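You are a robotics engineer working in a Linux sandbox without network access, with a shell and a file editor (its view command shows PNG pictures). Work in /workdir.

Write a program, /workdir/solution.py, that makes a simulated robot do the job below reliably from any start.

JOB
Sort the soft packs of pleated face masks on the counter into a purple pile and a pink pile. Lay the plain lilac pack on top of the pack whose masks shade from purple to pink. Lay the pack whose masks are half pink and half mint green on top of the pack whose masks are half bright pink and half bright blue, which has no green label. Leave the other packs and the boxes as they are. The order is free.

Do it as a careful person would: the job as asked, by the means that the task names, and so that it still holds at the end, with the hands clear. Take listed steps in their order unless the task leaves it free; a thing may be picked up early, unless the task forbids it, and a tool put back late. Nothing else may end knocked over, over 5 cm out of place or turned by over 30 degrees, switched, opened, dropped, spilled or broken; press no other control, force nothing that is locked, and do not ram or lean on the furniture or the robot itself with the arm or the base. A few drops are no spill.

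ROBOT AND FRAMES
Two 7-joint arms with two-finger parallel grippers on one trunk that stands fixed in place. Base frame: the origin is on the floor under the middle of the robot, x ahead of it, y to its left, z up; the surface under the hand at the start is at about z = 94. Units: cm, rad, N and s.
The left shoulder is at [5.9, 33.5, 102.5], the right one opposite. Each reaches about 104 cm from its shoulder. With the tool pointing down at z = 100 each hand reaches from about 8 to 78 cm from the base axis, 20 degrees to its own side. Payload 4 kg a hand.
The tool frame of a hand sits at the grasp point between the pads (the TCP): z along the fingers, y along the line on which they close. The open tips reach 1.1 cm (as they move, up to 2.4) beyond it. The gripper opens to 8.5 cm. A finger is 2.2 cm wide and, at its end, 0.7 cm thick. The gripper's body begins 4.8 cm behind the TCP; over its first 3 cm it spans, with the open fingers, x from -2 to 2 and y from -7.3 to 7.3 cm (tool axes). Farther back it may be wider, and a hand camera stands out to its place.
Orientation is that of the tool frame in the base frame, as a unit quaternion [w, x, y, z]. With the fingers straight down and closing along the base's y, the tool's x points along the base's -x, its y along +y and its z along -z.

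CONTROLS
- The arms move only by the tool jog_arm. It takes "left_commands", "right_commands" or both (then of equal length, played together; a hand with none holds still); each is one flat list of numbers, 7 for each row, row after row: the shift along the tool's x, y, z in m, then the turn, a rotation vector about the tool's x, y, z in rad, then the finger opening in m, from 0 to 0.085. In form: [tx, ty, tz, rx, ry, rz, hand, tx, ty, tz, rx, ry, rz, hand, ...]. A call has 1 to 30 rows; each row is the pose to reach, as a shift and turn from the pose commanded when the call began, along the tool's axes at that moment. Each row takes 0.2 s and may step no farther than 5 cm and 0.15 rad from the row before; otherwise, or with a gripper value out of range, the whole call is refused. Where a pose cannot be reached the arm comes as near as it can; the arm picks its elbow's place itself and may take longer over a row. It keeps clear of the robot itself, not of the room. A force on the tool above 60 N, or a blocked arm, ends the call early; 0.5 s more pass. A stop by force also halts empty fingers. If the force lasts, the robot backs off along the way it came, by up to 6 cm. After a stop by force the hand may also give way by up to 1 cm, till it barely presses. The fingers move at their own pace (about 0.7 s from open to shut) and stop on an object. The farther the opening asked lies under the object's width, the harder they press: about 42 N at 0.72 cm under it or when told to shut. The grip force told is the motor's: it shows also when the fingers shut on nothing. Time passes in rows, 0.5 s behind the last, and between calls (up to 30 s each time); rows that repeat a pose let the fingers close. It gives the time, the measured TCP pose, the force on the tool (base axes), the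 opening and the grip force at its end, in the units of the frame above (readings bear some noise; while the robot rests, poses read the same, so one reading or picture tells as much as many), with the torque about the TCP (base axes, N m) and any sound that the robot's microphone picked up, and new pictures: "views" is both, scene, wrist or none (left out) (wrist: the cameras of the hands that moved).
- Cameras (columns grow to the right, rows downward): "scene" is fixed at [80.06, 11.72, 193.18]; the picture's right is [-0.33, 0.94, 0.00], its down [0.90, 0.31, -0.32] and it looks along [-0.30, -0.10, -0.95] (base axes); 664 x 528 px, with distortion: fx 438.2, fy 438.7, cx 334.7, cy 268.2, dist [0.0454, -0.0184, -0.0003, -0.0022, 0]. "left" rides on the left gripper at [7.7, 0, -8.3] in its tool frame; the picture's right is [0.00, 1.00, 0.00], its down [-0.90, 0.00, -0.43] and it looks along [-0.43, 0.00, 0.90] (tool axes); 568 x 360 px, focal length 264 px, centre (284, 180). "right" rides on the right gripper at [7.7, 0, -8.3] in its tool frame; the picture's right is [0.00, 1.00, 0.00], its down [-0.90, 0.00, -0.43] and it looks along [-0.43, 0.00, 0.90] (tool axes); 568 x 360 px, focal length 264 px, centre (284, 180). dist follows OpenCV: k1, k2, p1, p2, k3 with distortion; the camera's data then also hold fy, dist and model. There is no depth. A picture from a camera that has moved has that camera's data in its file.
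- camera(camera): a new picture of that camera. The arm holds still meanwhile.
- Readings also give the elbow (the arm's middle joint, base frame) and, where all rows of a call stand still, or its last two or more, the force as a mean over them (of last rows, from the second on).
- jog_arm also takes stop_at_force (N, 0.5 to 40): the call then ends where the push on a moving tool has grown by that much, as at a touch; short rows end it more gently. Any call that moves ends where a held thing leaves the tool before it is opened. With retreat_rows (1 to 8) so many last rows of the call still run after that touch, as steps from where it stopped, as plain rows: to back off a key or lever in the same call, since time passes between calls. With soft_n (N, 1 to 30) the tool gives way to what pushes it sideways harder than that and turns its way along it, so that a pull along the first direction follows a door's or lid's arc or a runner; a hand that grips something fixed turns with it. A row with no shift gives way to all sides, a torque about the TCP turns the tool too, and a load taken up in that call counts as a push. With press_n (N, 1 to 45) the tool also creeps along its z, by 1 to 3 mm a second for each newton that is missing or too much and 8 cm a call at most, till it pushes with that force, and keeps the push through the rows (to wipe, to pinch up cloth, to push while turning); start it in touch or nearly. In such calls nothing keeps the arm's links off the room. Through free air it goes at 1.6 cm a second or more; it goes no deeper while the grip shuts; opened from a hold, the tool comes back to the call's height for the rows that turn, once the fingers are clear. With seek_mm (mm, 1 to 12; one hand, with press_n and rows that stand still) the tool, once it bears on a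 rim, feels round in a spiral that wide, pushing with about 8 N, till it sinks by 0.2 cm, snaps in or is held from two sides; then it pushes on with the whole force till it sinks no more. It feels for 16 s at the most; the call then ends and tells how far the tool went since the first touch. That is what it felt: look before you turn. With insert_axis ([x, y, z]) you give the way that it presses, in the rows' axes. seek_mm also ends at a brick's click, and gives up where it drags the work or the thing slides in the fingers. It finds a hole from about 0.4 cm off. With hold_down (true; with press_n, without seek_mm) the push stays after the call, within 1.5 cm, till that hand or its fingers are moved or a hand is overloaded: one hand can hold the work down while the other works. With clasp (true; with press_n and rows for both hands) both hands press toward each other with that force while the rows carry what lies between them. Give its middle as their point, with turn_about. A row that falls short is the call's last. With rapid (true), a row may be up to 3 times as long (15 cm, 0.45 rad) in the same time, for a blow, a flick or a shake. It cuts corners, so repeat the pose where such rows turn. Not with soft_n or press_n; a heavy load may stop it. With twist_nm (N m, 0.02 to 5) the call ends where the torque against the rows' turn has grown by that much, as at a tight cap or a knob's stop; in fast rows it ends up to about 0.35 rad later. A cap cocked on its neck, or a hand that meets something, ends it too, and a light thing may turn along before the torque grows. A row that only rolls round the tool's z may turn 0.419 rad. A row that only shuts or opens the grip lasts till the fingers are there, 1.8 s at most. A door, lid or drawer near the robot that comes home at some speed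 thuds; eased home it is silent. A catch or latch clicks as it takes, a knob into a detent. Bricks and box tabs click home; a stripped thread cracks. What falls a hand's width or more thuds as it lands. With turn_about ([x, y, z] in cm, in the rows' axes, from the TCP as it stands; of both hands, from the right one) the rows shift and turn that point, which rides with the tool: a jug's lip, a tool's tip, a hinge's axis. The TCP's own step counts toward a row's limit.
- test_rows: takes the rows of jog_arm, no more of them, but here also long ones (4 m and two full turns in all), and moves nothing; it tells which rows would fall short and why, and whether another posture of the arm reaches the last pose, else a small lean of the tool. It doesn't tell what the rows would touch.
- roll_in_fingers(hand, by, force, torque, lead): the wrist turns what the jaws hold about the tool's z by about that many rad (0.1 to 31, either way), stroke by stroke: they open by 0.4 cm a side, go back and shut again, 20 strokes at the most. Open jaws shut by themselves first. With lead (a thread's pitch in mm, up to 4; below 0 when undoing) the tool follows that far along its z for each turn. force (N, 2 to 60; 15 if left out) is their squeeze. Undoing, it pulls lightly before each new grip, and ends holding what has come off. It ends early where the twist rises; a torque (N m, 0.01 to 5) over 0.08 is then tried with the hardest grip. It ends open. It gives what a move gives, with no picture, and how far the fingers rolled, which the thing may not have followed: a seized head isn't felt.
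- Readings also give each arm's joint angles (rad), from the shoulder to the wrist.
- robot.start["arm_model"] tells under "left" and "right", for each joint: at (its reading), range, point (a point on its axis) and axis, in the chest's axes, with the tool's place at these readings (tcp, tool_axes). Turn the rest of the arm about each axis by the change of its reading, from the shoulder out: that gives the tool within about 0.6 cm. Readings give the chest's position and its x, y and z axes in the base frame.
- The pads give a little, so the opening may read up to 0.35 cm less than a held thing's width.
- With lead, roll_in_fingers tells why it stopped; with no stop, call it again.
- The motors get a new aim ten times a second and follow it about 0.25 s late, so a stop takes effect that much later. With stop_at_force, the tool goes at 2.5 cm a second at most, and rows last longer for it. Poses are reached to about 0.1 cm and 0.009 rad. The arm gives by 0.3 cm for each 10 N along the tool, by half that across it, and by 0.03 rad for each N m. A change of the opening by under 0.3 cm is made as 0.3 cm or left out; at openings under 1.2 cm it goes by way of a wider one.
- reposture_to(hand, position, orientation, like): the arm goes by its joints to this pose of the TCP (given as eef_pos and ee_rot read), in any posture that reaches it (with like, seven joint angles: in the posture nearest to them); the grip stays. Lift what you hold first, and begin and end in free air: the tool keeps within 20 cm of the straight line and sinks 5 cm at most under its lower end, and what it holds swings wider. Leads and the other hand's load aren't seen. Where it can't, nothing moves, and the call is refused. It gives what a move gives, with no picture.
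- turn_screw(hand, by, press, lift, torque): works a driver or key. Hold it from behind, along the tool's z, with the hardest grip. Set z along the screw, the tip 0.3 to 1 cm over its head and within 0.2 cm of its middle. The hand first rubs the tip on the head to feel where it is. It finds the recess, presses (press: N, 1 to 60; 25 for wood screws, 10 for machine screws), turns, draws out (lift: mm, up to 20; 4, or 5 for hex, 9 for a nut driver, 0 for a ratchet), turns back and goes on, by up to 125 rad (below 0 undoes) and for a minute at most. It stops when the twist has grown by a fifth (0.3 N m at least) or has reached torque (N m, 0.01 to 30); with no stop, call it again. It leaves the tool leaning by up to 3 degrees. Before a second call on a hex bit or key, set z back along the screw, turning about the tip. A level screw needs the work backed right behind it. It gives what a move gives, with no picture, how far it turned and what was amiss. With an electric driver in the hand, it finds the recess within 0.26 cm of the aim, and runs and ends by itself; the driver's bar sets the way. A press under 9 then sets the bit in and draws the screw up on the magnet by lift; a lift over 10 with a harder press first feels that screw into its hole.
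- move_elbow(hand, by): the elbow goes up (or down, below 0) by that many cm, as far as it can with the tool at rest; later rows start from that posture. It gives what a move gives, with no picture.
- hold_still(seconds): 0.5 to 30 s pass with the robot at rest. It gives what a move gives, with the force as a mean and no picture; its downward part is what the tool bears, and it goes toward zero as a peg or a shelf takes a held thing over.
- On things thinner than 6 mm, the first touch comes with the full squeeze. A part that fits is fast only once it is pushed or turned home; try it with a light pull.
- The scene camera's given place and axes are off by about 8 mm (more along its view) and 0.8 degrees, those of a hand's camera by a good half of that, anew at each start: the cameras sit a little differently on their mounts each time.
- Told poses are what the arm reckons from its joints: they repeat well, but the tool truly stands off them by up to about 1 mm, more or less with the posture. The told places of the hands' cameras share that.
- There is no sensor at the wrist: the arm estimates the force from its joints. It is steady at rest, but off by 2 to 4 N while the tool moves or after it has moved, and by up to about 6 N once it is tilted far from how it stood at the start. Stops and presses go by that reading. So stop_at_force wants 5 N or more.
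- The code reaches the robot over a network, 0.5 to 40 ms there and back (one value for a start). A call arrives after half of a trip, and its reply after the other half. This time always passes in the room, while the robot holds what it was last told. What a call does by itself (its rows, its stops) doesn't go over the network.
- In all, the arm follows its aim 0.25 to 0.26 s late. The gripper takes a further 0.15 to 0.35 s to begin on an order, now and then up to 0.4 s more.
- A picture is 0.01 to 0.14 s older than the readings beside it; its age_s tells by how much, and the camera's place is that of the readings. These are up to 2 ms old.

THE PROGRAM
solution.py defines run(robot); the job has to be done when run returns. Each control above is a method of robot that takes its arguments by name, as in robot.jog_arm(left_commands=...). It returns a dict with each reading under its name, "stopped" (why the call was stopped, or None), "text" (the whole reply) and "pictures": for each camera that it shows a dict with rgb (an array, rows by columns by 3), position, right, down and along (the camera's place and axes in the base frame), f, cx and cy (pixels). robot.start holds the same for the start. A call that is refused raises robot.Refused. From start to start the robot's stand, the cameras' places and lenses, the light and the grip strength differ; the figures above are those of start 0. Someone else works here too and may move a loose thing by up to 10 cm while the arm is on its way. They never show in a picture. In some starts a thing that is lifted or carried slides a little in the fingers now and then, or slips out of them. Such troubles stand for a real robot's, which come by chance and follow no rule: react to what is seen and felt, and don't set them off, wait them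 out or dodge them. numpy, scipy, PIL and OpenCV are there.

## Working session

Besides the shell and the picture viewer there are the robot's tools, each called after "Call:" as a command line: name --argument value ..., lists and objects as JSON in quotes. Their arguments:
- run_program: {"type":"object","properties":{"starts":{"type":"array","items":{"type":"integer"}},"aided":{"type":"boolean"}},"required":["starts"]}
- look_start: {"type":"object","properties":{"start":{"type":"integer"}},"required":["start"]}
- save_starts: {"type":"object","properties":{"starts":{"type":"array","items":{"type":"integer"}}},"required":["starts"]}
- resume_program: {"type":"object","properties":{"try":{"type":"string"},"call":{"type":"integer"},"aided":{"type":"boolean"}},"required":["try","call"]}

Start 0 reads:
time: 0.0
left_eef_pos: [40.39, 21.94, 117.52]
left_ee_rot: [0.0, 0.0, 1.0, 0.0]
left_wrist_force: [0.0, 0.0, 0.0]
left_torque: [0.0, 0.0, 0.0]
left_opening: 8.51
left_grasp_force: 0.1
left_joint angles: [-0.117, 0.148, -0.52, 1.306, 0.073, 1.707, 2.754]
left_elbow: [11.79, 34.31, 144.09]
right_eef_pos: [36.04, -10.76, 121.1]
right_ee_rot: [0.0, 0.0, 1.0, 0.0]
right_wrist_force: [0.0, 0.0, 0.0]
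right_torque: [0.0, 0.0, 0.0]
right_opening: 8.51
right_grasp_force: 0.1
right_joint angles: [0.606, 0.168, -0.037, 1.143, 0.005, 1.831, 2.501]
right_elbow: [12.09, -29.41, 144.01]
chest position: [0.01, 0.02, 102.48]
chest axes: [[1.0, 0.0, 0.0], [0.0, 1.0, 0.0], [0.0, 0.0, 1.0]]
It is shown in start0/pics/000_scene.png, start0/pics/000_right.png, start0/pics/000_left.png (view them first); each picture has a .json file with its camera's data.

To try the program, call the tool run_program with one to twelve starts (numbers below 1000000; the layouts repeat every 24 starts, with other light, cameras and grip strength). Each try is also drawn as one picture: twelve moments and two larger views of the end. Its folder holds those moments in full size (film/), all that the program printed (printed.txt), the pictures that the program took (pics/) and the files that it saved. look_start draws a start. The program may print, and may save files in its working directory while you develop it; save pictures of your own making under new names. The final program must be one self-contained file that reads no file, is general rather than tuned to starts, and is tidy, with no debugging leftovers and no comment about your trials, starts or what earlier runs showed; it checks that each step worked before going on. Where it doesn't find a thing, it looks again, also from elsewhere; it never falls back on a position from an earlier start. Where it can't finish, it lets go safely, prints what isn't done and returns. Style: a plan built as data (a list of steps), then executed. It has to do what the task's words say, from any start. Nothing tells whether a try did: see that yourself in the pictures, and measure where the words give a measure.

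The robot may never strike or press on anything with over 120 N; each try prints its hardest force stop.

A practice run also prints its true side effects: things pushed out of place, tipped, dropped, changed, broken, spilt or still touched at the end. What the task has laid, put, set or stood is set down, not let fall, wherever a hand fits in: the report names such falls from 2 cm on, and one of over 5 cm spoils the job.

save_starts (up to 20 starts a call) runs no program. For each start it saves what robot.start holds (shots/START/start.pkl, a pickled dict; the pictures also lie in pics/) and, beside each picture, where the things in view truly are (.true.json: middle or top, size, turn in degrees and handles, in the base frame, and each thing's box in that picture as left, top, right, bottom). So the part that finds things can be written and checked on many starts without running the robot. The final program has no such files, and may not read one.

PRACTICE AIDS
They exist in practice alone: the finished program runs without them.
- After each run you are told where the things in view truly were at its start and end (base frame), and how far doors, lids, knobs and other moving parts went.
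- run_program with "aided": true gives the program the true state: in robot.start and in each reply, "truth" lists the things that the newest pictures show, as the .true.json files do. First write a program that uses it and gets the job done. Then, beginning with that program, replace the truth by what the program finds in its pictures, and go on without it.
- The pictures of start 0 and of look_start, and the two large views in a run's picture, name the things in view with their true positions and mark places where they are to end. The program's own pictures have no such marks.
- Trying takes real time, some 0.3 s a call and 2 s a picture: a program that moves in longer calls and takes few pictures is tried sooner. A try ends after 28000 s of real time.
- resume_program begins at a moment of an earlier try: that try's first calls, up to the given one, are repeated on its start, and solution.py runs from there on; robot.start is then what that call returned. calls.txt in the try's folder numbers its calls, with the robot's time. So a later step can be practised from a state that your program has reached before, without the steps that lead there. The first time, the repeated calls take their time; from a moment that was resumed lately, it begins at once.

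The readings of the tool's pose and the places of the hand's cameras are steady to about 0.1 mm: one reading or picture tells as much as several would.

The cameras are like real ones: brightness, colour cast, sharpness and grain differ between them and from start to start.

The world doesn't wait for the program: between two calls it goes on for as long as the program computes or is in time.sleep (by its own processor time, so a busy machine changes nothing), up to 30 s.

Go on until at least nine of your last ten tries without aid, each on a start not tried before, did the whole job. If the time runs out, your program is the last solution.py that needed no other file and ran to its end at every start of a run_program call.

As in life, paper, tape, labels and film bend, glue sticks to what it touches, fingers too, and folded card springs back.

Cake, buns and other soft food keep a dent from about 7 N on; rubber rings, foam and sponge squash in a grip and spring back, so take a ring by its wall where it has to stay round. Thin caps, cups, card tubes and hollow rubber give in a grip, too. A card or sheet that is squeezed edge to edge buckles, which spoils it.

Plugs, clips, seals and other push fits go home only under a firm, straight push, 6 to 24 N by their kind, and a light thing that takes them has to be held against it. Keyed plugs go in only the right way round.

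```bash
cd /workdir; ls -laR . | head -50; cat start0/pics/*.json; nproc; free -g; python3 -c "import cv2, scipy, numpy; print(cv2.__version__, scipy.__version__, numpy.__version__)"; pip list 2>/dev/null
```

```text
.:
total 16
drwxr-xr-x  4 agent agent 4096 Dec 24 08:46 .
drwxr-xr-x 22 root  root  4096 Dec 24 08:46 ..
drwxr-xr-x  2 agent agent 4096 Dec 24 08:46 pics
drwxr-xr-x  3 agent agent 4096 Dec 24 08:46 start0

./pics:
total 8
drwxr-xr-x 2 agent agent 4096 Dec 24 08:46 .
drwxr-xr-x 4 agent agent 4096 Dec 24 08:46 ..

./start0:
total 12
drwxr-xr-x 3 agent agent 4096 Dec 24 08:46 .
drwxr-xr-x 4 agent agent 4096 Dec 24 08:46 ..
drwxr-xr-x 2 agent agent 4096 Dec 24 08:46 pics

./start0/pics:
total 1172
drwxr-xr-x 2 agent agent   4096 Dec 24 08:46 .
drwxr-xr-x 3 agent agent   4096 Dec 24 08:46 ..
-rw-r--r-- 1 agent agent    194 Jan  1  1970 000_left.json
-rw-r--r-- 1 agent agent 326488 Jan  1  1970 000_left.png
-rw-r--r-- 1 agent agent    193 Jan  1  1970 000_right.json
-rw-r--r-- 1 agent agent 288700 Jan  1  1970 000_right.png
-rw-r--r-- 1 agent agent    274 Jan  1  1970 000_scene.json
-rw-r--r-- 1 agent agent 560865 Jan  1  1970 000_scene.png
{"position": [32.76, 21.95, 125.88], "right": [0.0011, 1.0, -0.0003], "down": [0.9032, -0.001, 0.4295], "along": [0.4295, -0.0007, -0.9032], "f": 263.6, "cx": 284.0, "cy": 180.0, "age_s": 0.043}{"position": [28.27, -10.65, 129.44], "right": [0.0007, 1.0, 0.001], "down": [0.9028, -0.0011, 0.4302], "along": [0.4302, 0.0006, -0.9028], "f": 263.6, "cx": 284.0, "cy": 180.0, "age_s": 0.045}{"position": [80.06, 11.72, 193.18], "right": [-0.3295, 0.9442, 0.0], "down": [0.896, 0.3127, -0.3152], "along": [-0.2976, -0.1039, -0.949], "f": 438.2, "cx": 334.7, "cy": 268.2, "fy": 438.7, "dist": [0.0454, -0.0184, -0.0003, -0.0022, 0], "model":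 "radial", "age_s": 0.034}2
               total        used        free      shared  buff/cache   available
Mem:               3           0           3           0           0           3
Swap:              0           0           0
4.12.0 1.16.1 2.3.5
```

View /workdir/start0/pics/000_scene.png

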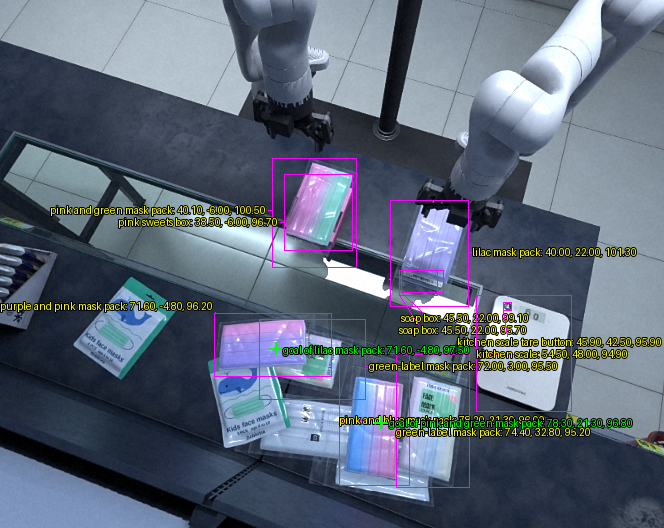

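View /workdir/start0/pics/000_right.png

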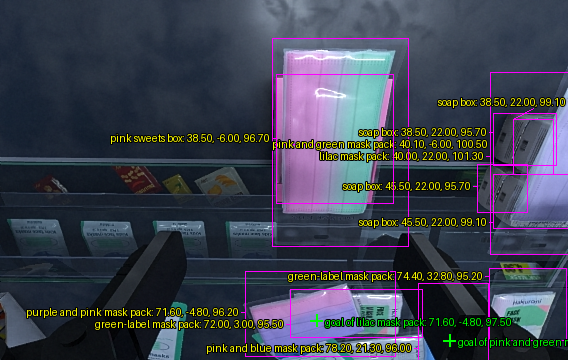

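View /workdir/start0/pics/000_left.png

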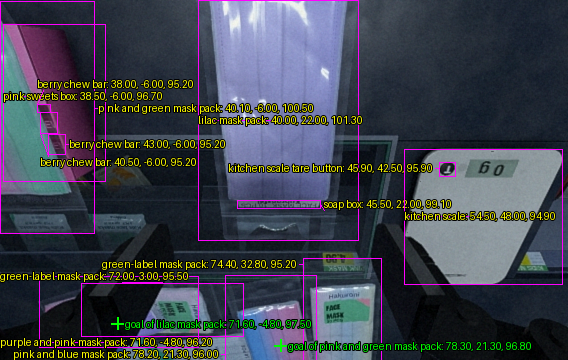

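Call:
save_starts --starts '[0,1,2,3,4,5,6,7,8,9,10,11,12,13,14,15,16,17,18,19]'

```text
shots/0: start.pkl, pics/000_scene.true.json, pics/000_right.true.json, pics/000_left.true.json
shots/1: start.pkl, pics/000_scene.true.json, pics/000_right.true.json, pics/000_left.true.json
shots/2: start.pkl, pics/000_scene.true.json, pics/000_right.true.json, pics/000_left.true.json
shots/3: start.pkl, pics/000_scene.true.json, pics/000_right.true.json, pics/000_left.true.json
shots/4: start.pkl, pics/000_scene.true.json, pics/000_right.true.json, pics/000_left.true.json
shots/5: start.pkl, pics/000_scene.true.json, pics/000_right.true.json, pics/000_left.true.json
shots/6: start.pkl, pics/000_scene.true.json, pics/000_right.true.json, pics/000_left.true.json
shots/7: start.pkl, pics/000_scene.true.json, pics/000_right.true.json, pics/000_left.true.json
shots/8: start.pkl, pics/000_scene.true.json, pics/000_right.true.json, pics/000_left.true.json
shots/9: start.pkl, pics/000_scene.true.json, pics/000_right.true.json, pics/000_left.true.json
shots/10: start.pkl, pics/000_scene.true.json, pics/000_right.true.json, pics/000_left.true.json
shots/11: start.pkl, pics/000_scene.true.json, pics/000_right.true.json, pics/000_left.true.json
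shots/12: start.pkl, pics/000_scene.true.json, pics/000_right.true.json, pics/000_left.true.json
shots/13: start.pkl, pics/000_scene.true.json, pics/000_right.true.json, pics/000_left.true.json
shots/14: start.pkl, pics/000_scene.true.json, pics/000_right.true.json, pics/000_left.true.json
shots/15: start.pkl, pics/000_scene.true.json, pics/000_right.true.json, pics/000_left.true.json
shots/16: start.pkl, pics/000_scene.true.json, pics/000_right.true.json, pics/000_left.true.json
shots/17: start.pkl, pics/000_scene.true.json, pics/000_right.true.json, pics/000_left.true.json
shots/18: start.pkl, pics/000_scene.true.json, pics/000_right.true.json, pics/000_left.true.json
shots/19: start.pkl, pics/000_scene.true.json, pics/000_right.true.json, pics/000_left.true.json
```

```bash
cd /workdir; ls -R shots | head -30; cat shots/0/pics/*scene.true.json
```

```text
shots:
0
1
10
11
12
13
14
15
16
17
18
19
2
3
4
5
6
7
8
9

shots/0:
pics
start.pkl

shots/0/pics:
000_left.json
000_left.png
000_left.true.json
{"time_s": 0.0, "things": [{"name": "lilac mask pack", "centre": [40.0, 22.0, 101.3], "size": [12.5, 25.0, 1.1], "yaw": -90.0, "tilt": 0, "foot_top_z": [100.8, 101.9], "box": [390, 200, 468, 306]}, {"name": "purple and pink mask pack", "centre": [71.6, -4.8, 96.2], "size": [12.5, 25.0, 1.9], "yaw": 23.0, "tilt": 10, "foot_top_z": [94.0, 98.4], "box": [214, 313, 331, 376]}, {"name": "pink and green mask pack", "centre": [40.1, -6.0, 100.5], "size": [12.5, 24.8, 1.9], "yaw": -90.0, "tilt": 0, "foot_top_z": [99.5, 101.4], "box": [272, 158, 356, 267]}, {"name": "pink and blue mask pack", "centre": [78.2, 21.3, 96.0], "size": [12.5, 25.0, 1.1], "yaw": 101.0, "tilt": 7, "foot_top_z": [93.8, 98.1], "box": [339, 353, 409, 485]}, {"name": "soap box", "centre": [38.5, 22.0, 99.1], "size":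 [9.2, 6.2, 3.4], "yaw": -90.0, "tilt": 0, "foot_top_z": [97.4, 100.8]}, {"name": "soap box", "centre": [45.5, 22.0, 99.1], "size": [9.2, 6.2, 3.4], "yaw": -90.0, "tilt": 0, "foot_top_z": [97.4, 100.8], "box": [401, 270, 443, 292]}, {"name": "soap box", "centre": [38.5, 22.0, 95.7], "size": [9.2, 6.2, 3.4], "yaw": -90.0, "tilt": 0, "foot_top_z": [94.0, 97.4]}, {"name": "soap box", "centre": [45.5, 22.0, 95.7], "size": [9.2, 6.2, 3.4], "yaw": -90.0, "tilt": 0, "foot_top_z": [94.0, 97.4], "box": [399, 270, 437, 295]}, {"name": "pink sweets box", "centre": [38.5, -6.0, 96.7], "size": [14.6, 12.0, 5.5], "yaw": 0.0, "tilt": 0, "foot_top_z": [94.0, 99.5], "box": [284, 174, 352, 250]}, {"name": "berry chew bar", "centre": [38.0, -6.0, 95.2], "size": [2.2, 9.0, 1.6], "yaw": -1.0, "tilt": 0, "foot_top_z": [94.4, 96.0]}, {"name": "berry chew bar", "centre": [40.5, -6.0, 95.2], "size": [2.2, 9.0, 1.6], "yaw": 0.0, "tilt": 0, "foot_top_z": [94.4, 96.0]}, {"name": "berry chew bar", "centre": [43.0, -6.0, 95.2], "size": [2.2, 9.0, 1.6], "yaw": 1.0, "tilt": 0, "foot_top_z": [94.4, 96.0]}, {"name": "kitchen scale tare button", "centre": [45.9, 42.5, 95.9], "handles": [[45.9, 42.5, 96.1]], "moves": "slides", "axis": [0.0, 0.0, -1.0], "now": -0.0, "shut_open": [0.0, 0.2], "box": [503, 302, 511, 310]}, {"name": "kitchen scale", "centre": [54.5, 48.0, 94.9], "size": [17.0, 22.0, 1.8], "yaw": -90.0, "tilt": 0, "foot_top_z": [94.0, 95.8], "box": [476, 295, 571, 411]}, {"name": "green-label mask pack", "centre": [74.4, 32.8, 95.2], "size": [12.5, 25.0, 1.1], "yaw": 95.0, "tilt": 4, "foot_top_z": [93.8, 96.6], "box": [396, 354, 469, 487]}, {"name": "green-label mask pack", "centre": [72.0, 3.0, 95.5], "size": [12.5, 25.0, 1.1], "yaw": 6.0, "tilt": 5, "foot_top_z": [93.9, 97.1], "box": [259, 319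, 365, 399]}]}
```

Call:
save_starts --starts '[20,21,22,23,24,25,26,27,28,29,30,31,32,33,34,35,36,37,38,39]'

```text
shots/20: start.pkl, pics/000_scene.true.json, pics/000_right.true.json, pics/000_left.true.json
shots/21: start.pkl, pics/000_scene.true.json, pics/000_right.true.json, pics/000_left.true.json
shots/22: start.pkl, pics/000_scene.true.json, pics/000_right.true.json, pics/000_left.true.json
shots/23: start.pkl, pics/000_scene.true.json, pics/000_right.true.json, pics/000_left.true.json
shots/24: start.pkl, pics/000_scene.true.json, pics/000_right.true.json, pics/000_left.true.json
shots/25: start.pkl, pics/000_scene.true.json, pics/000_right.true.json, pics/000_left.true.json
shots/26: start.pkl, pics/000_scene.true.json, pics/000_right.true.json, pics/000_left.true.json
shots/27: start.pkl, pics/000_scene.true.json, pics/000_right.true.json, pics/000_left.true.json
shots/28: start.pkl, pics/000_scene.true.json, pics/000_right.true.json, pics/000_left.true.json
shots/29: start.pkl, pics/000_scene.true.json, pics/000_right.true.json, pics/000_left.true.json
shots/30: start.pkl, pics/000_scene.true.json, pics/000_right.true.json, pics/000_left.true.json
shots/31: start.pkl, pics/000_scene.true.json, pics/000_right.true.json, pics/000_left.true.json
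shots/32: start.pkl, pics/000_scene.true.json, pics/000_right.true.json, pics/000_left.true.json
shots/33: start.pkl, pics/000_scene.true.json, pics/000_right.true.json, pics/000_left.true.json
shots/34: start.pkl, pics/000_scene.true.json, pics/000_right.true.json, pics/000_left.true.json
shots/35: start.pkl, pics/000_scene.true.json, pics/000_right.true.json, pics/000_left.true.json
shots/36: start.pkl, pics/000_scene.true.json, pics/000_right.true.json, pics/000_left.true.json
shots/37: start.pkl, pics/000_scene.true.json, pics/000_right.true.json, pics/000_left.true.json
shots/38: start.pkl, pics/000_scene.true.json, pics/000_right.true.json, pics/000_left.true.json
shots/39: start.pkl, pics/000_scene.true.json, pics/000_right.true.json, pics/000_left.true.json
```

```bash
cd /workdir; mkdir -p dev; cat > dev/ls.py <<'E'
import json,pickle,sys,numpy as np,cv2
for s in range(24):
    t=json.load(open(f'shots/{s}/pics/000_scene.true.json'))['things']
    st=pickle.load(open(f'shots/{s}/start.pkl','rb'))
    print(s,st['left_eef_pos'],st['right_eef_pos'],st['pictures']['scene']['position'],st['chest position'])
    for x in t:
        if 'pack' in x['name'] or 'sweets' in x['name']:
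            print('    ',x['name'].ljust(28),x['centre'],x['size'],x['yaw'],x['tilt'],x['foot_top_z'])
    print('     soap',[ (x['centre'],x['yaw']) for x in t if 'soap' in x['name']])
    print('     other',[ (x['name'],x['centre']) for x in t if not any(k in x['name'] for k in ('soap','pack','sweets','chew','tare'))])
print({k:(v if k not in('pictures',) else {c:list(p) for c,p in v.items()}) for k,v in st.items()})
for g in range(4):
    ims=[cv2.imread(f'shots/{s}/pics/000_scene.png') for s in range(g*6,g*6+6)]
    cv2.imwrite(f'dev/m{g}.png',np.vstack([np.hstack(ims[:3]),np.hstack(ims[3:])]))
E
python3 dev/ls.py
```

```text
0 [40.39, 21.94, 117.52] [36.04, -10.76, 121.1] [ 80.06  11.72 193.18] [0.01, 0.02, 102.48]
     lilac mask pack              [40.0, 22.0, 101.3] [12.5, 25.0, 1.1] -90.0 0 [100.8, 101.9]
     purple and pink mask pack    [71.6, -4.8, 96.2] [12.5, 25.0, 1.9] 23.0 10 [94.0, 98.4]
     pink and green mask pack     [40.1, -6.0, 100.5] [12.5, 24.8, 1.9] -90.0 0 [99.5, 101.4]
     pink and blue mask pack      [78.2, 21.3, 96.0] [12.5, 25.0, 1.1] 101.0 7 [93.8, 98.1]
     pink sweets box              [38.5, -6.0, 96.7] [14.6, 12.0, 5.5] 0.0 0 [94.0, 99.5]
     green-label mask pack        [74.4, 32.8, 95.2] [12.5, 25.0, 1.1] 95.0 4 [93.8, 96.6]
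     green-label mask pack        [72.0, 3.0, 95.5] [12.5, 25.0, 1.1] 6.0 5 [93.9, 97.1]
     soap [([38.5, 22.0, 99.1], -90.0), ([45.5, 22.0, 99.1], -90.0), ([38.5, 22.0, 95.7], -90.0), ([45.5, 22.0, 95.7], -90.0)]
     other [('kitchen scale', [54.5, 48.0, 94.9])]
1 [35.15, 13.46, 121.07] [34.54, -14.85, 120.64] [ 60.79  -8.11 196.63] [-0.0, 0.0, 102.49]
     lilac mask pack              [35.0, 17.0, 101.3] [12.5, 25.0, 1.1] -90.0 0 [100.8, 101.9]
     purple and pink mask pack    [66.6, -9.8, 96.2] [12.5, 25.0, 1.9] 23.0 10 [94.0, 98.4]
     pink and green mask pack     [35.1, -11.0, 100.5] [12.5, 24.8, 1.9] -90.0 0 [99.5, 101.4]
     pink and blue mask pack      [73.2, 16.3, 96.0] [12.5, 25.0, 1.1] 101.0 7 [93.8, 98.1]
     pink sweets box              [33.5, -11.0, 96.7] [14.6, 12.0, 5.5] 0.0 0 [94.0, 99.5]
     green-label mask pack        [67.0, -2.1, 95.5] [12.5, 25.0, 1.1] 6.0 5 [93.9, 97.1]
     soap [([33.5, 17.0, 99.1], -90.0), ([40.5, 17.0, 99.1], -90.0), ([33.5, 17.0, 95.7], -90.0), ([40.5, 17.0, 95.7], -90.0)]
     other [('kitchen scale', [49.5, 43.0, 94.9])]
2 [33.48, 17.19, 120.4] [35.92, -10.99, 117.96] [ 78.5  -16.77 193.86] [0.0, 0.01, 102.48]
     lilac mask pack              [45.0, 17.0, 101.3] [12.5, 25.0, 1.1] -90.0 0 [100.8, 101.9]
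     purple and pink mask pack    [76.6, -9.8, 96.2] [12.5, 25.0, 1.9] 23.0 10 [94.0, 98.4]
     pink and green mask pack     [45.1, -11.0, 100.5] [12.5, 24.8, 1.9] -90.0 0 [99.5, 101.4]
     pink and blue mask pack      [83.2, 16.3, 96.0] [12.5, 25.0, 1.1] 101.0 7 [93.8, 98.1]
     pink sweets box              [43.5, -11.0, 96.7] [14.6, 12.0, 5.5] 0.0 0 [94.0, 99.5]
     soap [([43.5, 17.0, 99.1], -90.0), ([43.5, 17.0, 95.7], -90.0), ([50.5, 17.0, 99.1], -90.0), ([50.5, 17.0, 95.7], -90.0)]
     other [('kitchen scale', [59.5, 43.0, 94.9])]
3 [42.06, 18.57, 112.64] [34.97, -13.75, 120.91] [ 77.2   -7.94 194.19] [0.01, -0.01, 102.48]
     lilac mask pack              [40.0, 17.0, 101.3] [12.5, 25.0, 1.1] -90.0 0 [100.8, 101.9]
     purple and pink mask pack    [71.6, -9.8, 96.2] [12.5, 25.0, 1.9] 23.0 10 [94.0, 98.4]
     pink and green mask pack     [40.1, -11.0, 100.5] [12.5, 24.8, 1.9] -90.0 0 [99.5, 101.4]
     pink and blue mask pack      [78.2, 16.3, 96.0] [12.5, 25.0, 1.1] 101.0 7 [93.8, 98.1]
     pink sweets box              [38.5, -11.0, 96.7] [14.6, 12.0, 5.5] 0.0 0 [94.0, 99.5]
     green-label mask pack        [74.4, 27.8, 95.2] [12.5, 25.0, 1.1] 95.0 4 [93.8, 96.6]
     green-label mask pack        [72.0, -2.1, 95.5] [12.5, 25.0, 1.1] 6.0 5 [93.9, 97.1]
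     soap [([45.5, 17.0, 99.1], -90.0), ([38.5, 17.0, 99.1], -90.0), ([45.5, 17.0, 95.7], -90.0), ([38.5, 17.0, 95.7], -90.0)]
     other [('kitchen scale', [54.5, 43.0, 94.9])]
4 [33.57, 17.05, 120.13] [44.07, -13.08, 112.65] [ 61.82   1.95 197.22] [0.01, 0.0, 102.5]
     lilac mask pack              [40.0, 22.0, 101.3] [12.5, 25.0, 1.1] -90.0 0 [100.8, 101.9]
     purple and pink mask pack    [71.6, -4.8, 96.2] [12.5, 25.0, 1.9] 23.0 10 [94.0, 98.4]
     pink and green mask pack     [40.1, -6.0, 100.5] [12.5, 24.8, 1.9] -90.0 0 [99.5, 101.4]
     pink and blue mask pack      [78.2, 21.3, 96.0] [12.5, 25.0, 1.1] 101.0 7 [93.8, 98.1]
     pink sweets box              [38.5, -6.0, 96.7] [14.6, 12.0, 5.5] 0.0 0 [94.0, 99.5]
     green-label mask pack        [72.0, 2.9, 95.5] [12.5, 25.0, 1.1] 6.0 5 [93.9, 97.1]
     kids mask pack               [83.2, -6.2, 96.4] [14.1, 19.2, 2.5] 128.0 6 [93.9, 98.9]
     soap [([45.5, 22.0, 99.1], -90.0), ([38.5, 22.0, 95.7], -90.0), ([45.5, 22.0, 95.7], -90.0)]
     other [('kitchen scale', [54.5, 48.0, 94.9])]
5 [34.59, 14.83, 116.55] [35.56, -12.31, 114.82] [ 80.41  29.83 224.91] [-0.01, -0.01, 102.48]
     lilac mask pack              [35.0, 17.0, 101.3] [12.5, 25.0, 1.1] -90.0 0 [100.8, 101.9]
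     purple and pink mask pack    [66.6, -9.8, 96.2] [12.5, 25.0, 1.9] 23.0 10 [94.0, 98.4]
     pink and green mask pack     [35.1, -11.0, 100.5] [12.5, 24.8, 1.9] -90.0 0 [99.5, 101.4]
     pink and blue mask pack      [73.2, 16.3, 96.0] [12.5, 25.0, 1.1] 101.0 7 [93.8, 98.1]
     pink sweets box              [33.5, -11.0, 96.7] [14.6, 12.0, 5.5] 0.0 0 [94.0, 99.5]
     green-label mask pack        [67.0, -2.1, 95.5] [12.5, 25.0, 1.1] 6.0 5 [93.9, 97.1]
     green-label mask pack        [69.4, 27.8, 95.2] [12.5, 25.0, 1.1] 95.0 4 [93.8, 96.6]
     soap [([33.5, 17.0, 99.1], -90.0), ([40.5, 17.0, 99.1], -90.0), ([33.5, 17.0, 95.7], -90.0), ([40.5, 17.0, 95.7], -90.0)]
     other [('kitchen scale', [49.5, 43.0, 94.9])]
6 [42.83, 16.68, 112.62] [36.13, -10.37, 120.89] [ 80.05  16.34 230.05] [0.01, 0.0, 102.5]
     lilac mask pack              [45.0, 17.0, 101.3] [12.5, 25.0, 1.1] -90.0 0 [100.8, 101.9]
     purple and pink mask pack    [76.6, -9.8, 96.2] [12.5, 25.0, 1.9] 23.0 10 [94.0, 98.4]
     pink and green mask pack     [45.1, -11.0, 100.5] [12.5, 24.8, 1.9] -90.0 0 [99.5, 101.4]
     pink and blue mask pack      [83.2, 16.3, 96.0] [12.5, 25.0, 1.1] 101.0 7 [93.8, 98.1]
     pink sweets box              [43.5, -11.0, 96.7] [14.6, 12.0, 5.5] 0.0 0 [94.0, 99.5]
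     green-label mask pack        [79.4, 27.8, 95.2] [12.5, 25.0, 1.1] 95.0 4 [93.8, 96.6]
     green-label mask pack        [77.0, -2.1, 95.5] [12.5, 25.0, 1.1] 6.0 5 [93.9, 97.1]
     soap [([43.5, 17.0, 99.1], -90.0), ([50.5, 17.0, 99.1], -90.0), ([43.5, 17.0, 95.7], -90.0), ([50.5, 17.0, 95.7], -90.0)]
     other [('kitchen scale', [59.5, 43.0, 94.9])]
7 [39.29, 23.84, 116.2] [43.37, -15.14, 112.65] [ 74.83  13.22 194.31] [-0.01, -0.01, 102.48]
     lilac mask pack              [40.0, 17.0, 101.3] [12.5, 25.0, 1.1] -90.0 0 [100.8, 101.9]
     purple and pink mask pack    [71.6, -9.8, 96.2] [12.5, 25.0, 1.9] 23.0 10 [94.0, 98.4]
     pink and green mask pack     [40.1, -11.0, 100.5] [12.5, 24.8, 1.9] -90.0 0 [99.5, 101.4]
     pink and blue mask pack      [78.2, 16.3, 96.0] [12.5, 25.0, 1.1] 101.0 7 [93.8, 98.1]
     pink sweets box              [38.5, -11.0, 96.7] [14.6, 12.0, 5.5] 0.0 0 [94.0, 99.5]
     green-label mask pack        [72.0, -2.1, 95.5] [12.5, 25.0, 1.1] 6.0 5 [93.9, 97.1]
     green-label mask pack        [74.4, 27.8, 95.2] [12.5, 25.0, 1.1] 95.0 4 [93.8, 96.6]
     kids mask pack               [83.2, -11.2, 96.4] [14.1, 19.2, 2.5] 128.0 6 [93.9, 98.9]
     soap [([45.5, 17.0, 99.1], -90.0), ([38.5, 17.0, 95.7], -90.0), ([45.5, 17.0, 95.7], -90.0)]
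     other [('kitchen scale', [54.5, 43.0, 94.9])]
8 [41.34, 20.32, 112.69] [36.73, -8.16, 115.02] [ 64.36  24.12 194.95] [-0.01, -0.0, 102.46]
     lilac mask pack              [40.0, 22.0, 101.3] [12.5, 25.0, 1.1] -90.0 0 [100.8, 101.9]
     purple and pink mask pack    [71.6, -4.8, 96.2] [12.5, 25.0, 1.9] 23.0 10 [94.0, 98.4]
     pink and green mask pack     [40.1, -6.0, 100.5] [12.5, 24.8, 1.9] -90.0 0 [99.5, 101.4]
     pink and blue mask pack      [78.2, 21.3, 96.0] [12.5, 25.0, 1.1] 101.0 7 [93.8, 98.1]
     pink sweets box              [38.5, -6.0, 96.7] [14.6, 12.0, 5.5] 0.0 0 [94.0, 99.5]
     green-label mask pack        [72.0, 3.0, 95.5] [12.5, 25.0, 1.1] 6.0 5 [93.9, 97.1]
     green-label mask pack        [74.4, 32.8, 95.2] [12.5, 25.0, 1.1] 95.0 4 [93.8, 96.6]
     soap [([38.5, 22.0, 99.1], -90.0), ([45.5, 22.0, 99.1], -90.0), ([38.5, 22.0, 95.7], -90.0), ([45.5, 22.0, 95.7], -90.0)]
     other [('kitchen scale', [54.5, 48.0, 94.9])]
9 [39.21, 24.08, 112.62] [44.25, -12.47, 112.7] [ 45.2    7.77 197.69] [0.01, 0.01, 102.48]
     lilac mask pack              [35.0, 17.0, 101.3] [12.5, 25.0, 1.1] -90.0 0 [100.8, 101.9]
     purple and pink mask pack    [66.6, -9.8, 96.2] [12.5, 25.0, 1.9] 23.0 10 [94.0, 98.4]
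     pink and green mask pack     [35.1, -11.0, 100.5] [12.5, 24.8, 1.9] -90.0 0 [99.5, 101.4]
     pink and blue mask pack      [73.2, 16.3, 96.0] [12.5, 25.0, 1.1] 101.0 7 [93.8, 98.1]
     pink sweets box              [33.5, -11.0, 96.7] [14.6, 12.0, 5.5] 0.0 0 [94.0, 99.5]
     green-label mask pack        [67.0, -2.0, 95.5] [12.5, 25.0, 1.1] 6.0 5 [93.9, 97.1]
     green-label mask pack        [69.4, 27.8, 95.2] [12.5, 25.0, 1.1] 95.0 4 [93.8, 96.6]
     kids mask pack               [78.2, -11.2, 96.4] [14.1, 19.2, 2.5] 128.0 6 [93.9, 98.9]
     white mask pack              [80.8, 1.5, 95.3] [12.5, 25.0, 1.1] -167.0 6 [93.8, 96.8]
     soap [([40.5, 17.0, 99.1], -90.0), ([40.5, 17.0, 95.7], -90.0), ([33.5, 17.0, 95.7], -90.0)]
     other [('kitchen scale', [49.5, 43.0, 94.9])]
10 [42.93, 16.46, 112.67] [42.4, -17.8, 112.61] [ 61.75  -5.86 197.8 ] [0.01, 0.01, 102.49]
     lilac mask pack              [45.0, 17.0, 101.3] [12.5, 25.0, 1.1] -90.0 0 [100.8, 101.9]
     purple and pink mask pack    [76.6, -9.8, 96.2] [12.5, 25.0, 1.9] 23.0 10 [94.0, 98.4]
     pink and green mask pack     [45.1, -11.0, 100.5] [12.5, 24.8, 1.9] -90.0 0 [99.5, 101.4]
     pink and blue mask pack      [83.2, 16.3, 96.0] [12.5, 25.0, 1.1] 101.0 7 [93.8, 98.1]
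     pink sweets box              [43.5, -11.0, 96.7] [14.6, 12.0, 5.5] 0.0 0 [94.0, 99.5]
     green-label mask pack        [77.0, -2.0, 95.5] [12.5, 25.0, 1.1] 6.0 5 [93.9, 97.1]
     green-label mask pack        [79.4, 27.8, 95.2] [12.5, 25.0, 1.1] 95.0 4 [93.8, 96.6]
     soap [([50.5, 17.0, 99.1], -90.0), ([43.5, 17.0, 95.7], -90.0), ([50.5, 17.0, 95.7], -90.0)]
     other [('kitchen scale', [59.5, 43.0, 94.9])]
11 [41.35, 20.06, 116.44] [42.84, -16.79, 112.68] [ 35.9    1.66 196.39] [0.01, 0.01, 102.48]
     lilac mask pack              [40.0, 17.0, 101.3] [12.5, 25.0, 1.1] -90.0 0 [100.8, 101.9]
     purple and pink mask pack    [71.6, -9.8, 96.2] [12.5, 25.0, 1.9] 23.0 10 [94.0, 98.4]
     pink and green mask pack     [40.1, -11.0, 100.5] [12.5, 24.8, 1.9] -90.0 0 [99.5, 101.4]
     pink and blue mask pack      [78.2, 16.3, 96.0] [12.5, 25.0, 1.1] 101.0 7 [93.8, 98.1]
     pink sweets box              [38.5, -11.0, 96.7] [14.6, 12.0, 5.5] 0.0 0 [94.0, 99.5]
     green-label mask pack        [72.0, -2.1, 95.5] [12.5, 25.0, 1.1] 6.0 5 [93.9, 97.1]
     green-label mask pack        [74.4, 27.8, 95.2] [12.5, 25.0, 1.1] 95.0 4 [93.8, 96.6]
     kids mask pack               [83.2, -11.2, 96.4] [14.1, 19.2, 2.5] 128.0 6 [93.9, 98.9]
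     soap [([45.5, 17.0, 99.1], -90.0), ([45.5, 17.0, 95.7], -90.0)]
     other [('kitchen scale', [54.5, 43.0, 94.9])]
12 [30.5, 21.97, 122.61] [36.94, -7.2, 116.28] [ 61.93  33.88 192.48] [0.01, -0.01, 102.48]
     lilac mask pack              [40.0, 22.0, 101.3] [12.5, 25.0, 1.1] -90.0 0 [100.8, 101.9]
     purple and pink mask pack    [71.6, -4.8, 96.2] [12.5, 25.0, 1.9] 23.0 10 [94.0, 98.4]
     pink and green mask pack     [40.1, -6.0, 100.5] [12.5, 24.8, 1.9] -90.0 0 [99.5, 101.4]
     pink and blue mask pack      [78.2, 21.3, 96.0] [12.5, 25.0, 1.1] 101.0 7 [93.8, 98.1]
     pink sweets box              [38.5, -6.0, 96.7] [14.6, 12.0, 5.5] 0.0 0 [94.0, 99.5]
     green-label mask pack        [72.0, 2.9, 95.5] [12.5, 25.0, 1.1] 6.0 5 [93.9, 97.1]
     soap [([38.5, 22.0, 99.1], -90.0), ([45.5, 22.0, 99.1], -90.0), ([38.5, 22.0, 95.7], -90.0), ([45.5, 22.0, 95.7], -90.0)]
     other [('kitchen scale', [54.5, 48.0, 94.9])]
13 [33.19, 17.69, 121.59] [35.79, -11.64, 117.43] [ 57.2    5.11 197.42] [-0.01, 0.0, 102.5]
     lilac mask pack              [35.0, 17.0, 101.3] [12.5, 25.0, 1.1] -90.0 0 [100.8, 101.9]
     purple and pink mask pack    [66.6, -9.8, 96.2] [12.5, 25.0, 1.9] 23.0 10 [94.0, 98.4]
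     pink and green mask pack     [35.1, -11.0, 100.5] [12.5, 24.8, 1.9] -90.0 0 [99.5, 101.4]
     pink and blue mask pack      [73.2, 16.3, 96.0] [12.5, 25.0, 1.1] 101.0 7 [93.8, 98.1]
     pink sweets box              [33.5, -11.0, 96.7] [14.6, 12.0, 5.5] 0.0 0 [94.0, 99.5]
     green-label mask pack        [67.0, -2.1, 95.5] [12.5, 25.0, 1.1] 6.0 5 [93.9, 97.1]
     soap [([33.5, 17.0, 99.1], -90.0), ([40.5, 17.0, 99.1], -90.0), ([33.5, 17.0, 95.7], -90.0), ([40.5, 17.0, 95.7], -90.0)]
     other [('kitchen scale', [49.5, 43.0, 94.9])]
14 [32.6, 18.79, 118.82] [42.47, -17.74, 112.74] [ 77.38  -7.05 195.58] [-0.0, 0.01, 102.48]
     lilac mask pack              [45.0, 17.0, 101.3] [12.5, 25.0, 1.1] -90.0 0 [100.8, 101.9]
     purple and pink mask pack    [76.6, -9.8, 96.2] [12.5, 25.0, 1.9] 23.0 10 [94.0, 98.4]
     pink and green mask pack     [45.1, -11.0, 100.5] [12.5, 24.8, 1.9] -90.0 0 [99.5, 101.4]
     pink and blue mask pack      [83.2, 16.3, 96.0] [12.5, 25.0, 1.1] 101.0 7 [93.8, 98.1]
     pink sweets box              [43.5, -11.0, 96.7] [14.6, 12.0, 5.5] 0.0 0 [94.0, 99.5]
     green-label mask pack        [77.0, -2.1, 95.5] [12.5, 25.0, 1.1] 6.0 5 [93.9, 97.1]
     soap [([43.5, 17.0, 95.7], -90.0), ([50.5, 17.0, 99.1], -90.0), ([50.5, 17.0, 95.7], -90.0)]
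     other [('kitchen scale', [59.5, 43.0, 94.9])]
15 [42.23, 18.23, 112.63] [34.17, -15.71, 116.98] [ 78.68  -1.23 194.16] [0.01, -0.0, 102.49]
     lilac mask pack              [40.0, 17.0, 101.3] [12.5, 25.0, 1.1] -90.0 0 [100.8, 101.9]
     purple and pink mask pack    [71.6, -9.8, 96.2] [12.5, 25.0, 1.9] 23.0 10 [94.0, 98.4]
     pink and green mask pack     [40.1, -11.0, 100.5] [12.5, 24.8, 1.9] -90.0 0 [99.5, 101.4]
     pink and blue mask pack      [78.2, 16.3, 96.0] [12.5, 25.0, 1.1] 101.0 7 [93.8, 98.1]
     pink sweets box              [38.5, -11.0, 96.7] [14.6, 12.0, 5.5] 0.0 0 [94.0, 99.5]
     green-label mask pack        [74.4, 27.8, 95.2] [12.5, 25.0, 1.1] 95.0 4 [93.8, 96.6]
     green-label mask pack        [72.0, -2.1, 95.5] [12.5, 25.0, 1.1] 6.0 5 [93.9, 97.1]
     soap [([45.5, 17.0, 99.1], -90.0), ([38.5, 17.0, 99.1], -90.0), ([45.5, 17.0, 95.7], -90.0), ([38.5, 17.0, 95.7], -90.0)]
     other [('kitchen scale', [54.5, 43.0, 94.9])]
16 [33.34, 17.45, 122.03] [43.57, -14.68, 112.68] [ 80.94  18.12 192.15] [-0.0, -0.0, 102.48]
     lilac mask pack              [40.0, 22.0, 101.3] [12.5, 25.0, 1.1] -90.0 0 [100.8, 101.9]
     purple and pink mask pack    [71.6, -4.8, 96.2] [12.5, 25.0, 1.9] 23.0 10 [94.0, 98.4]
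     pink and green mask pack     [40.1, -6.0, 100.5] [12.5, 24.8, 1.9] -90.0 0 [99.5, 101.4]
     pink and blue mask pack      [78.2, 21.3, 96.0] [12.5, 25.0, 1.1] 101.0 7 [93.8, 98.1]
     pink sweets box              [38.5, -6.0, 96.7] [14.6, 12.0, 5.5] 0.0 0 [94.0, 99.5]
     green-label mask pack        [72.0, 2.9, 95.5] [12.5, 25.0, 1.1] 6.0 5 [93.9, 97.1]
     kids mask pack               [83.2, -6.2, 96.4] [14.1, 19.2, 2.5] 128.0 6 [93.9, 98.9]
     soap [([45.5, 22.0, 99.1], -90.0), ([45.5, 22.0, 95.7], -90.0)]
     other []
17 [32.41, 19.17, 120.27] [35.87, -11.31, 118.41] [ 65.15  12.55 195.46] [0.01, -0.03, 102.5]
     lilac mask pack              [35.0, 17.0, 101.3] [12.5, 25.0, 1.1] -90.0 0 [100.8, 101.9]
     purple and pink mask pack    [66.6, -9.8, 96.2] [12.5, 25.0, 1.9] 23.0 10 [94.0, 98.4]
     pink and green mask pack     [35.1, -11.0, 100.5] [12.5, 24.8, 1.9] -90.0 0 [99.5, 101.4]
     pink and blue mask pack      [73.2, 16.3, 96.0] [12.5, 25.0, 1.1] 101.0 7 [93.8, 98.1]
     pink sweets box              [33.5, -11.0, 96.7] [14.6, 12.0, 5.5] 0.0 0 [94.0, 99.5]
     green-label mask pack        [67.0, -2.1, 95.5] [12.5, 25.0, 1.1] 6.0 5 [93.9, 97.1]
     soap [([33.5, 17.0, 99.1], -90.0), ([40.5, 17.0, 99.1], -90.0), ([33.5, 17.0, 95.7], -90.0), ([40.5, 17.0, 95.7], -90.0)]
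     other [('kitchen scale', [49.5, 43.0, 94.9])]
18 [41.56, 19.66, 116.56] [42.2, -18.29, 115.51] [ 68.43  -0.22 197.48] [-0.03, 0.01, 102.49]
     lilac mask pack              [45.0, 17.0, 101.3] [12.5, 25.0, 1.1] -90.0 0 [100.8, 101.9]
     purple and pink mask pack    [76.6, -9.8, 96.2] [12.5, 25.0, 1.9] 23.0 10 [94.0, 98.4]
     pink and green mask pack     [45.1, -11.0, 100.5] [12.5, 24.8, 1.9] -90.0 0 [99.5, 101.4]
     pink and blue mask pack      [83.2, 16.3, 96.0] [12.5, 25.0, 1.1] 101.0 7 [93.8, 98.1]
     pink sweets box              [43.5, -11.0, 96.7] [14.6, 12.0, 5.5] 0.0 0 [94.0, 99.5]
     green-label mask pack        [77.0, -2.1, 95.5] [12.5, 25.0, 1.1] 6.0 5 [93.9, 97.1]
     green-label mask pack        [79.4, 27.8, 95.2] [12.5, 25.0, 1.1] 95.0 4 [93.8, 96.6]
     soap [([43.5, 17.0, 99.1], -90.0), ([50.5, 17.0, 99.1], -90.0), ([43.5, 17.0, 95.7], -90.0), ([50.5, 17.0, 95.7], -90.0)]
     other [('kitchen scale', [59.5, 43.0, 94.9])]
19 [42.09, 18.58, 112.64] [35.59, -12.22, 117.96] [ 84.73 -14.55 190.63] [-0.01, -0.0, 102.48]
     lilac mask pack              [40.0, 17.0, 101.3] [12.5, 25.0, 1.1] -90.0 0 [100.8, 101.9]
     purple and pink mask pack    [71.6, -9.8, 96.2] [12.5, 25.0, 1.9] 23.0 10 [94.0, 98.4]
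     pink and green mask pack     [40.1, -11.0, 100.5] [12.5, 24.8, 1.9] -90.0 0 [99.5, 101.4]
     pink and blue mask pack      [78.2, 16.3, 96.0] [12.5, 25.0, 1.1] 101.0 7 [93.8, 98.1]
     pink sweets box              [38.5, -11.0, 96.7] [14.6, 12.0, 5.5] 0.0 0 [94.0, 99.5]
     green-label mask pack        [74.4, 27.8, 95.2] [12.5, 25.0, 1.1] 95.0 4 [93.8, 96.6]
     green-label mask pack        [72.0, -2.1, 95.5] [12.5, 25.0, 1.1] 6.0 5 [93.9, 97.1]
     soap [([45.5, 17.0, 99.1], -90.0), ([38.5, 17.0, 99.1], -90.0), ([45.5, 17.0, 95.7], -90.0), ([38.5, 17.0, 95.7], -90.0)]
     other [('kitchen scale', [54.5, 43.0, 94.9])]
20 [37.06, 27.19, 120.93] [36.6, -8.71, 116.09] [ 46.25   5.92 197.47] [-0.0, -0.02, 102.47]
     lilac mask pack              [40.0, 22.0, 101.3] [12.5, 25.0, 1.1] -90.0 0 [100.8, 101.9]
     purple and pink mask pack    [71.6, -4.8, 96.2] [12.5, 25.0, 1.9] 23.0 10 [94.0, 98.4]
     pink and green mask pack     [40.1, -6.0, 100.5] [12.5, 24.8, 1.9] -90.0 0 [99.5, 101.4]
     pink and blue mask pack      [78.2, 21.3, 96.0] [12.5, 25.0, 1.1] 101.0 7 [93.8, 98.1]
     pink sweets box              [38.5, -6.0, 96.7] [14.6, 12.0, 5.5] 0.0 0 [94.0, 99.5]
     green-label mask pack        [72.0, 2.9, 95.5] [12.5, 25.0, 1.1] 6.0 5 [93.9, 97.1]
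     soap [([38.5, 22.0, 99.1], -90.0), ([45.5, 22.0, 99.1], -90.0), ([38.5, 22.0, 95.7], -90.0), ([45.5, 22.0, 95.7], -90.0)]
     other [('kitchen scale', [54.5, 48.0, 94.9])]
21 [39.28, 24.02, 112.64] [42.8, -16.86, 112.63] [ 57.24   0.7  197.53] [-0.01, 0.0, 102.48]
     lilac mask pack              [35.0, 17.0, 101.3] [12.5, 25.0, 1.1] -90.0 0 [100.8, 101.9]
     purple and pink mask pack    [66.6, -9.8, 96.2] [12.5, 25.0, 1.9] 23.0 10 [94.0, 98.4]
     pink and green mask pack     [35.1, -11.0, 100.5] [12.5, 24.8, 1.9] -90.0 0 [99.5, 101.4]
     pink and blue mask pack      [73.2, 16.3, 96.0] [12.5, 25.0, 1.1] 101.0 7 [93.8, 98.1]
     pink sweets box              [33.5, -11.0, 96.7] [14.6, 12.0, 5.5] 0.0 0 [94.0, 99.5]
     green-label mask pack        [67.0, -2.1, 95.5] [12.5, 25.0, 1.1] 6.0 5 [93.9, 97.1]
     green-label mask pack        [69.4, 27.8, 95.2] [12.5, 25.0, 1.1] 95.0 4 [93.8, 96.6]
     kids mask pack               [78.2, -11.2, 96.4] [14.1, 19.2, 2.5] 128.0 6 [93.9, 98.9]
     kids mask pack               [73.7, -42.8, 94.6] [14.0, 19.0, 1.2] 76.0 0 [94.0, 95.2]
     soap [([40.5, 17.0, 99.1], -90.0), ([40.5, 17.0, 95.7], -90.0)]
     other [('kitchen scale', [49.5, 43.0, 94.9])]
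22 [33.13, 17.86, 118.62] [43.67, -14.37, 112.67] [ 80.    21.38 192.64] [-0.0, 0.0, 102.47]
     lilac mask pack              [45.0, 17.0, 101.3] [12.5, 25.0, 1.1] -90.0 0 [100.8, 101.9]
     purple and pink mask pack    [76.6, -9.8, 96.2] [12.5, 25.0, 1.9] 23.0 10 [94.0, 98.4]
     pink and green mask pack     [45.1, -11.0, 100.5] [12.5, 24.8, 1.9] -90.0 0 [99.5, 101.4]
     pink and blue mask pack      [83.2, 16.3, 96.0] [12.5, 25.0, 1.1] 101.0 7 [93.8, 98.1]
     pink sweets box              [43.5, -11.0, 96.7] [14.6, 12.0, 5.5] 0.0 0 [94.0, 99.5]
     green-label mask pack        [77.0, -2.1, 95.5] [12.5, 25.0, 1.1] 6.0 5 [93.9, 97.1]
     soap [([43.5, 17.0, 99.1], -90.0), ([43.5, 17.0, 95.7], -90.0), ([50.5, 17.0, 99.1], -90.0), ([50.5, 17.0, 95.7], -90.0)]
     other [('kitchen scale', [59.5, 43.0, 94.9])]
23 [42.4, 17.85, 112.65] [34.35, -15.4, 119.56] [ 22.45  -4.86 229.09] [-0.0, 0.0, 102.48]
     lilac mask pack              [40.0, 17.0, 101.3] [12.5, 25.0, 1.1] -90.0 0 [100.8, 101.9]
     purple and pink mask pack    [71.6, -9.8, 96.2] [12.5, 25.0, 1.9] 23.0 10 [94.0, 98.4]
     pink and green mask pack     [40.1, -11.0, 100.5] [12.5, 24.8, 1.9] -90.0 0 [99.5, 101.4]
     pink and blue mask pack      [78.2, 16.3, 96.0] [12.5, 25.0, 1.1] 101.0 7 [93.8, 98.1]
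     pink sweets box              [38.5, -11.0, 96.7] [14.6, 12.0, 5.5] 0.0 0 [94.0, 99.5]
     green-label mask pack        [74.4, 27.8, 95.2] [12.5, 25.0, 1.1] 95.0 4 [93.8, 96.6]
     green-label mask pack        [72.0, -2.1, 95.5] [12.5, 25.0, 1.1] 6.0 5 [93.9, 97.1]
     soap [([45.5, 17.0, 99.1], -90.0), ([38.5, 17.0, 99.1], -90.0), ([45.5, 17.0, 95.7], -90.0), ([38.5, 17.0, 95.7], -90.0)]
     other [('kitchen scale', [54.5, 43.0, 94.9])]
{'stopped': None, 'text': 'time: 0.0\nleft_eef_pos: [42.4, 17.85, 112.65]\nleft_ee_rot: [0.0, 0.0, 1.0, 0.0]\nleft_wrist_force: [0.0, 0.0, 0.0]\nleft_torque: [0.0, 0.0, 0.0]\nleft_opening: 8.52\nleft_grasp_force: 0.1\nleft_joint angles: [0.079, 0.216, -0.407, 1.375, 0.086, 1.569, 2.663]\nleft_elbow: [14.8, 32.9, 143.59]\nright_eef_pos: [34.35, -15.4, 119.56]\nright_ee_rot: [0.0, 0.001, 1.0, 0.0]\nright_wrist_force: [0.0, 0.0, 0.0]\nright_torque: [0.0, 0.0, 0.0]\nright_opening: 8.52\nright_grasp_force: 0.1\nright_joint angles: [0.522, 0.061, -0.033, 1.316, 0.002, 1.765, 2.587]\nright_elbow: [8.5, -32.21, 144.51]\nchest position: [-0.0, 0.0, 102.48]\nchest axes: [[1.0, -0.0002, 0.0], [0.0002, 1.0, 0.0], [0.0, 0.0, 1.0]]', 'time': 0.0, 'left_eef_pos': [42.4, 17.85, 112.65], 'left_ee_rot': [0.0, 0.0, 1.0, 0.0], 'left_wrist_force': [0.0, 0.0, 0.0], 'left_torque': [0.0, 0.0, 0.0], 'left_opening': 8.52, 'left_grasp_force': 0.1, 'left_joint angles': [0.079, 0.216, -0.407, 1.375, 0.086, 1.569, 2.663], 'left_elbow': [14.8, 32.9, 143.59], 'right_eef_pos': [34.35, -15.4, 119.56], 'right_ee_rot': [0.0, 0.001, 1.0, 0.0], 'right_wrist_force': [0.0, 0.0, 0.0], 'right_torque': [0.0, 0.0, 0.0], 'right_opening': 8.52, 'right_grasp_force': 0.1, 'right_joint angles': [0.522, 0.061, -0.033, 1.316, 0.002, 1.765, 2.587], 'right_elbow': [8.5, -32.21, 144.51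], 'chest position': [-0.0, 0.0, 102.48], 'chest axes': [[1.0, -0.0002, 0.0], [0.0002, 1.0, 0.0], [0.0, 0.0, 1.0]], 'pictures': {'scene': ['position', 'right', 'down', 'along', 'f', 'cx', 'cy', 'fy', 'dist', 'model', 'age_s', 'rgb'], 'right': ['position', 'right', 'down', 'along', 'f', 'cx', 'cy', 'age_s', 'rgb'], 'left': ['position', 'right', 'down', 'along', 'f', 'cx', 'cy', 'age_s', 'rgb']}, 'arm_model': {'left': {'at': [0.07889, 0.21625, -0.40701, 1.3748, 0.08535, 1.56835, 2.66355], 'range': [[-3.05433, 3.05433], [-2.19911, 2.19911], [-3.05433, 3.05433], [0.03491, 2.53073], [-3.05433, 3.05433], [-2.04204, 2.04204], [-3.05433, 3.05433]], 'point': [[6.0, 33.0, -12.84], [6.04, 33.54, 0.0], [10.59, 33.82, 20.55], [14.8, 32.9, 41.15], [33.02, 22.75, 41.14], [42.42, 17.87, 41.11], [42.4, 17.86, 24.36]], 'axis': [[0.0, 0.0, -1.0], [0.0787, 0.9969, 0.0], [0.2139, -0.0169, 0.9767], [0.4577, 0.885, -0.0849], [0.8881, -0.4596, -0.0031], [0.4596, 0.8881, 0.0004], [-0.0004, 0.0006, -1.0]], 'slides': [False, False, False, False, False, False, False], 'tcp': [42.4, 17.87, 10.16], 'tool_axes': [[-1.0, -0.0004, 0.0004], [-0.0004, 1.0, 0.0006], [-0.0004, 0.0006, -1.0]]}, 'right': {'at': [0.5222, 0.06056, -0.03281, 1.3165, 0.00209, 1.76383, 2.5864], 'range': [[-3.05433, 3.05433], [-2.19911, 2.19911], [-3.05433, 3.05433], [0.03491, 2.53073], [-3.05433, 3.05433], [-2.04204, 2.04204], [-3.05433, 3.05433]], 'point': [[6.0, -33.0, -12.84], [6.27, -33.47, 0.0], [7.69, -33.38, 21.0], [8.46, -32.21, 42.0], [25.51, -20.9, 46.01], [34.34, -15.41, 48.05], [34.34, -15.39, 31.31]], 'axis': [[0.0, 0.0, 1.0], [-0.4988, 0.8667, 0.0], [-0.0525, -0.0302, -0.9982], [-0.5268, 0.85, 0.002], [-0.8343, -0.5167, -0.1925], [-0.5265, 0.8502, -0.0001], [-0.0007, -0.0003, 1.0]], 'slides': [False, False, False, False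, False, False, False], 'tcp': [34.35, -15.38, 17.1], 'tool_axes': [[-1.0, 0.0008, -0.0007], [0.0008, 1.0, 0.0003], [0.0007, 0.0003, -1.0]]}}}
```

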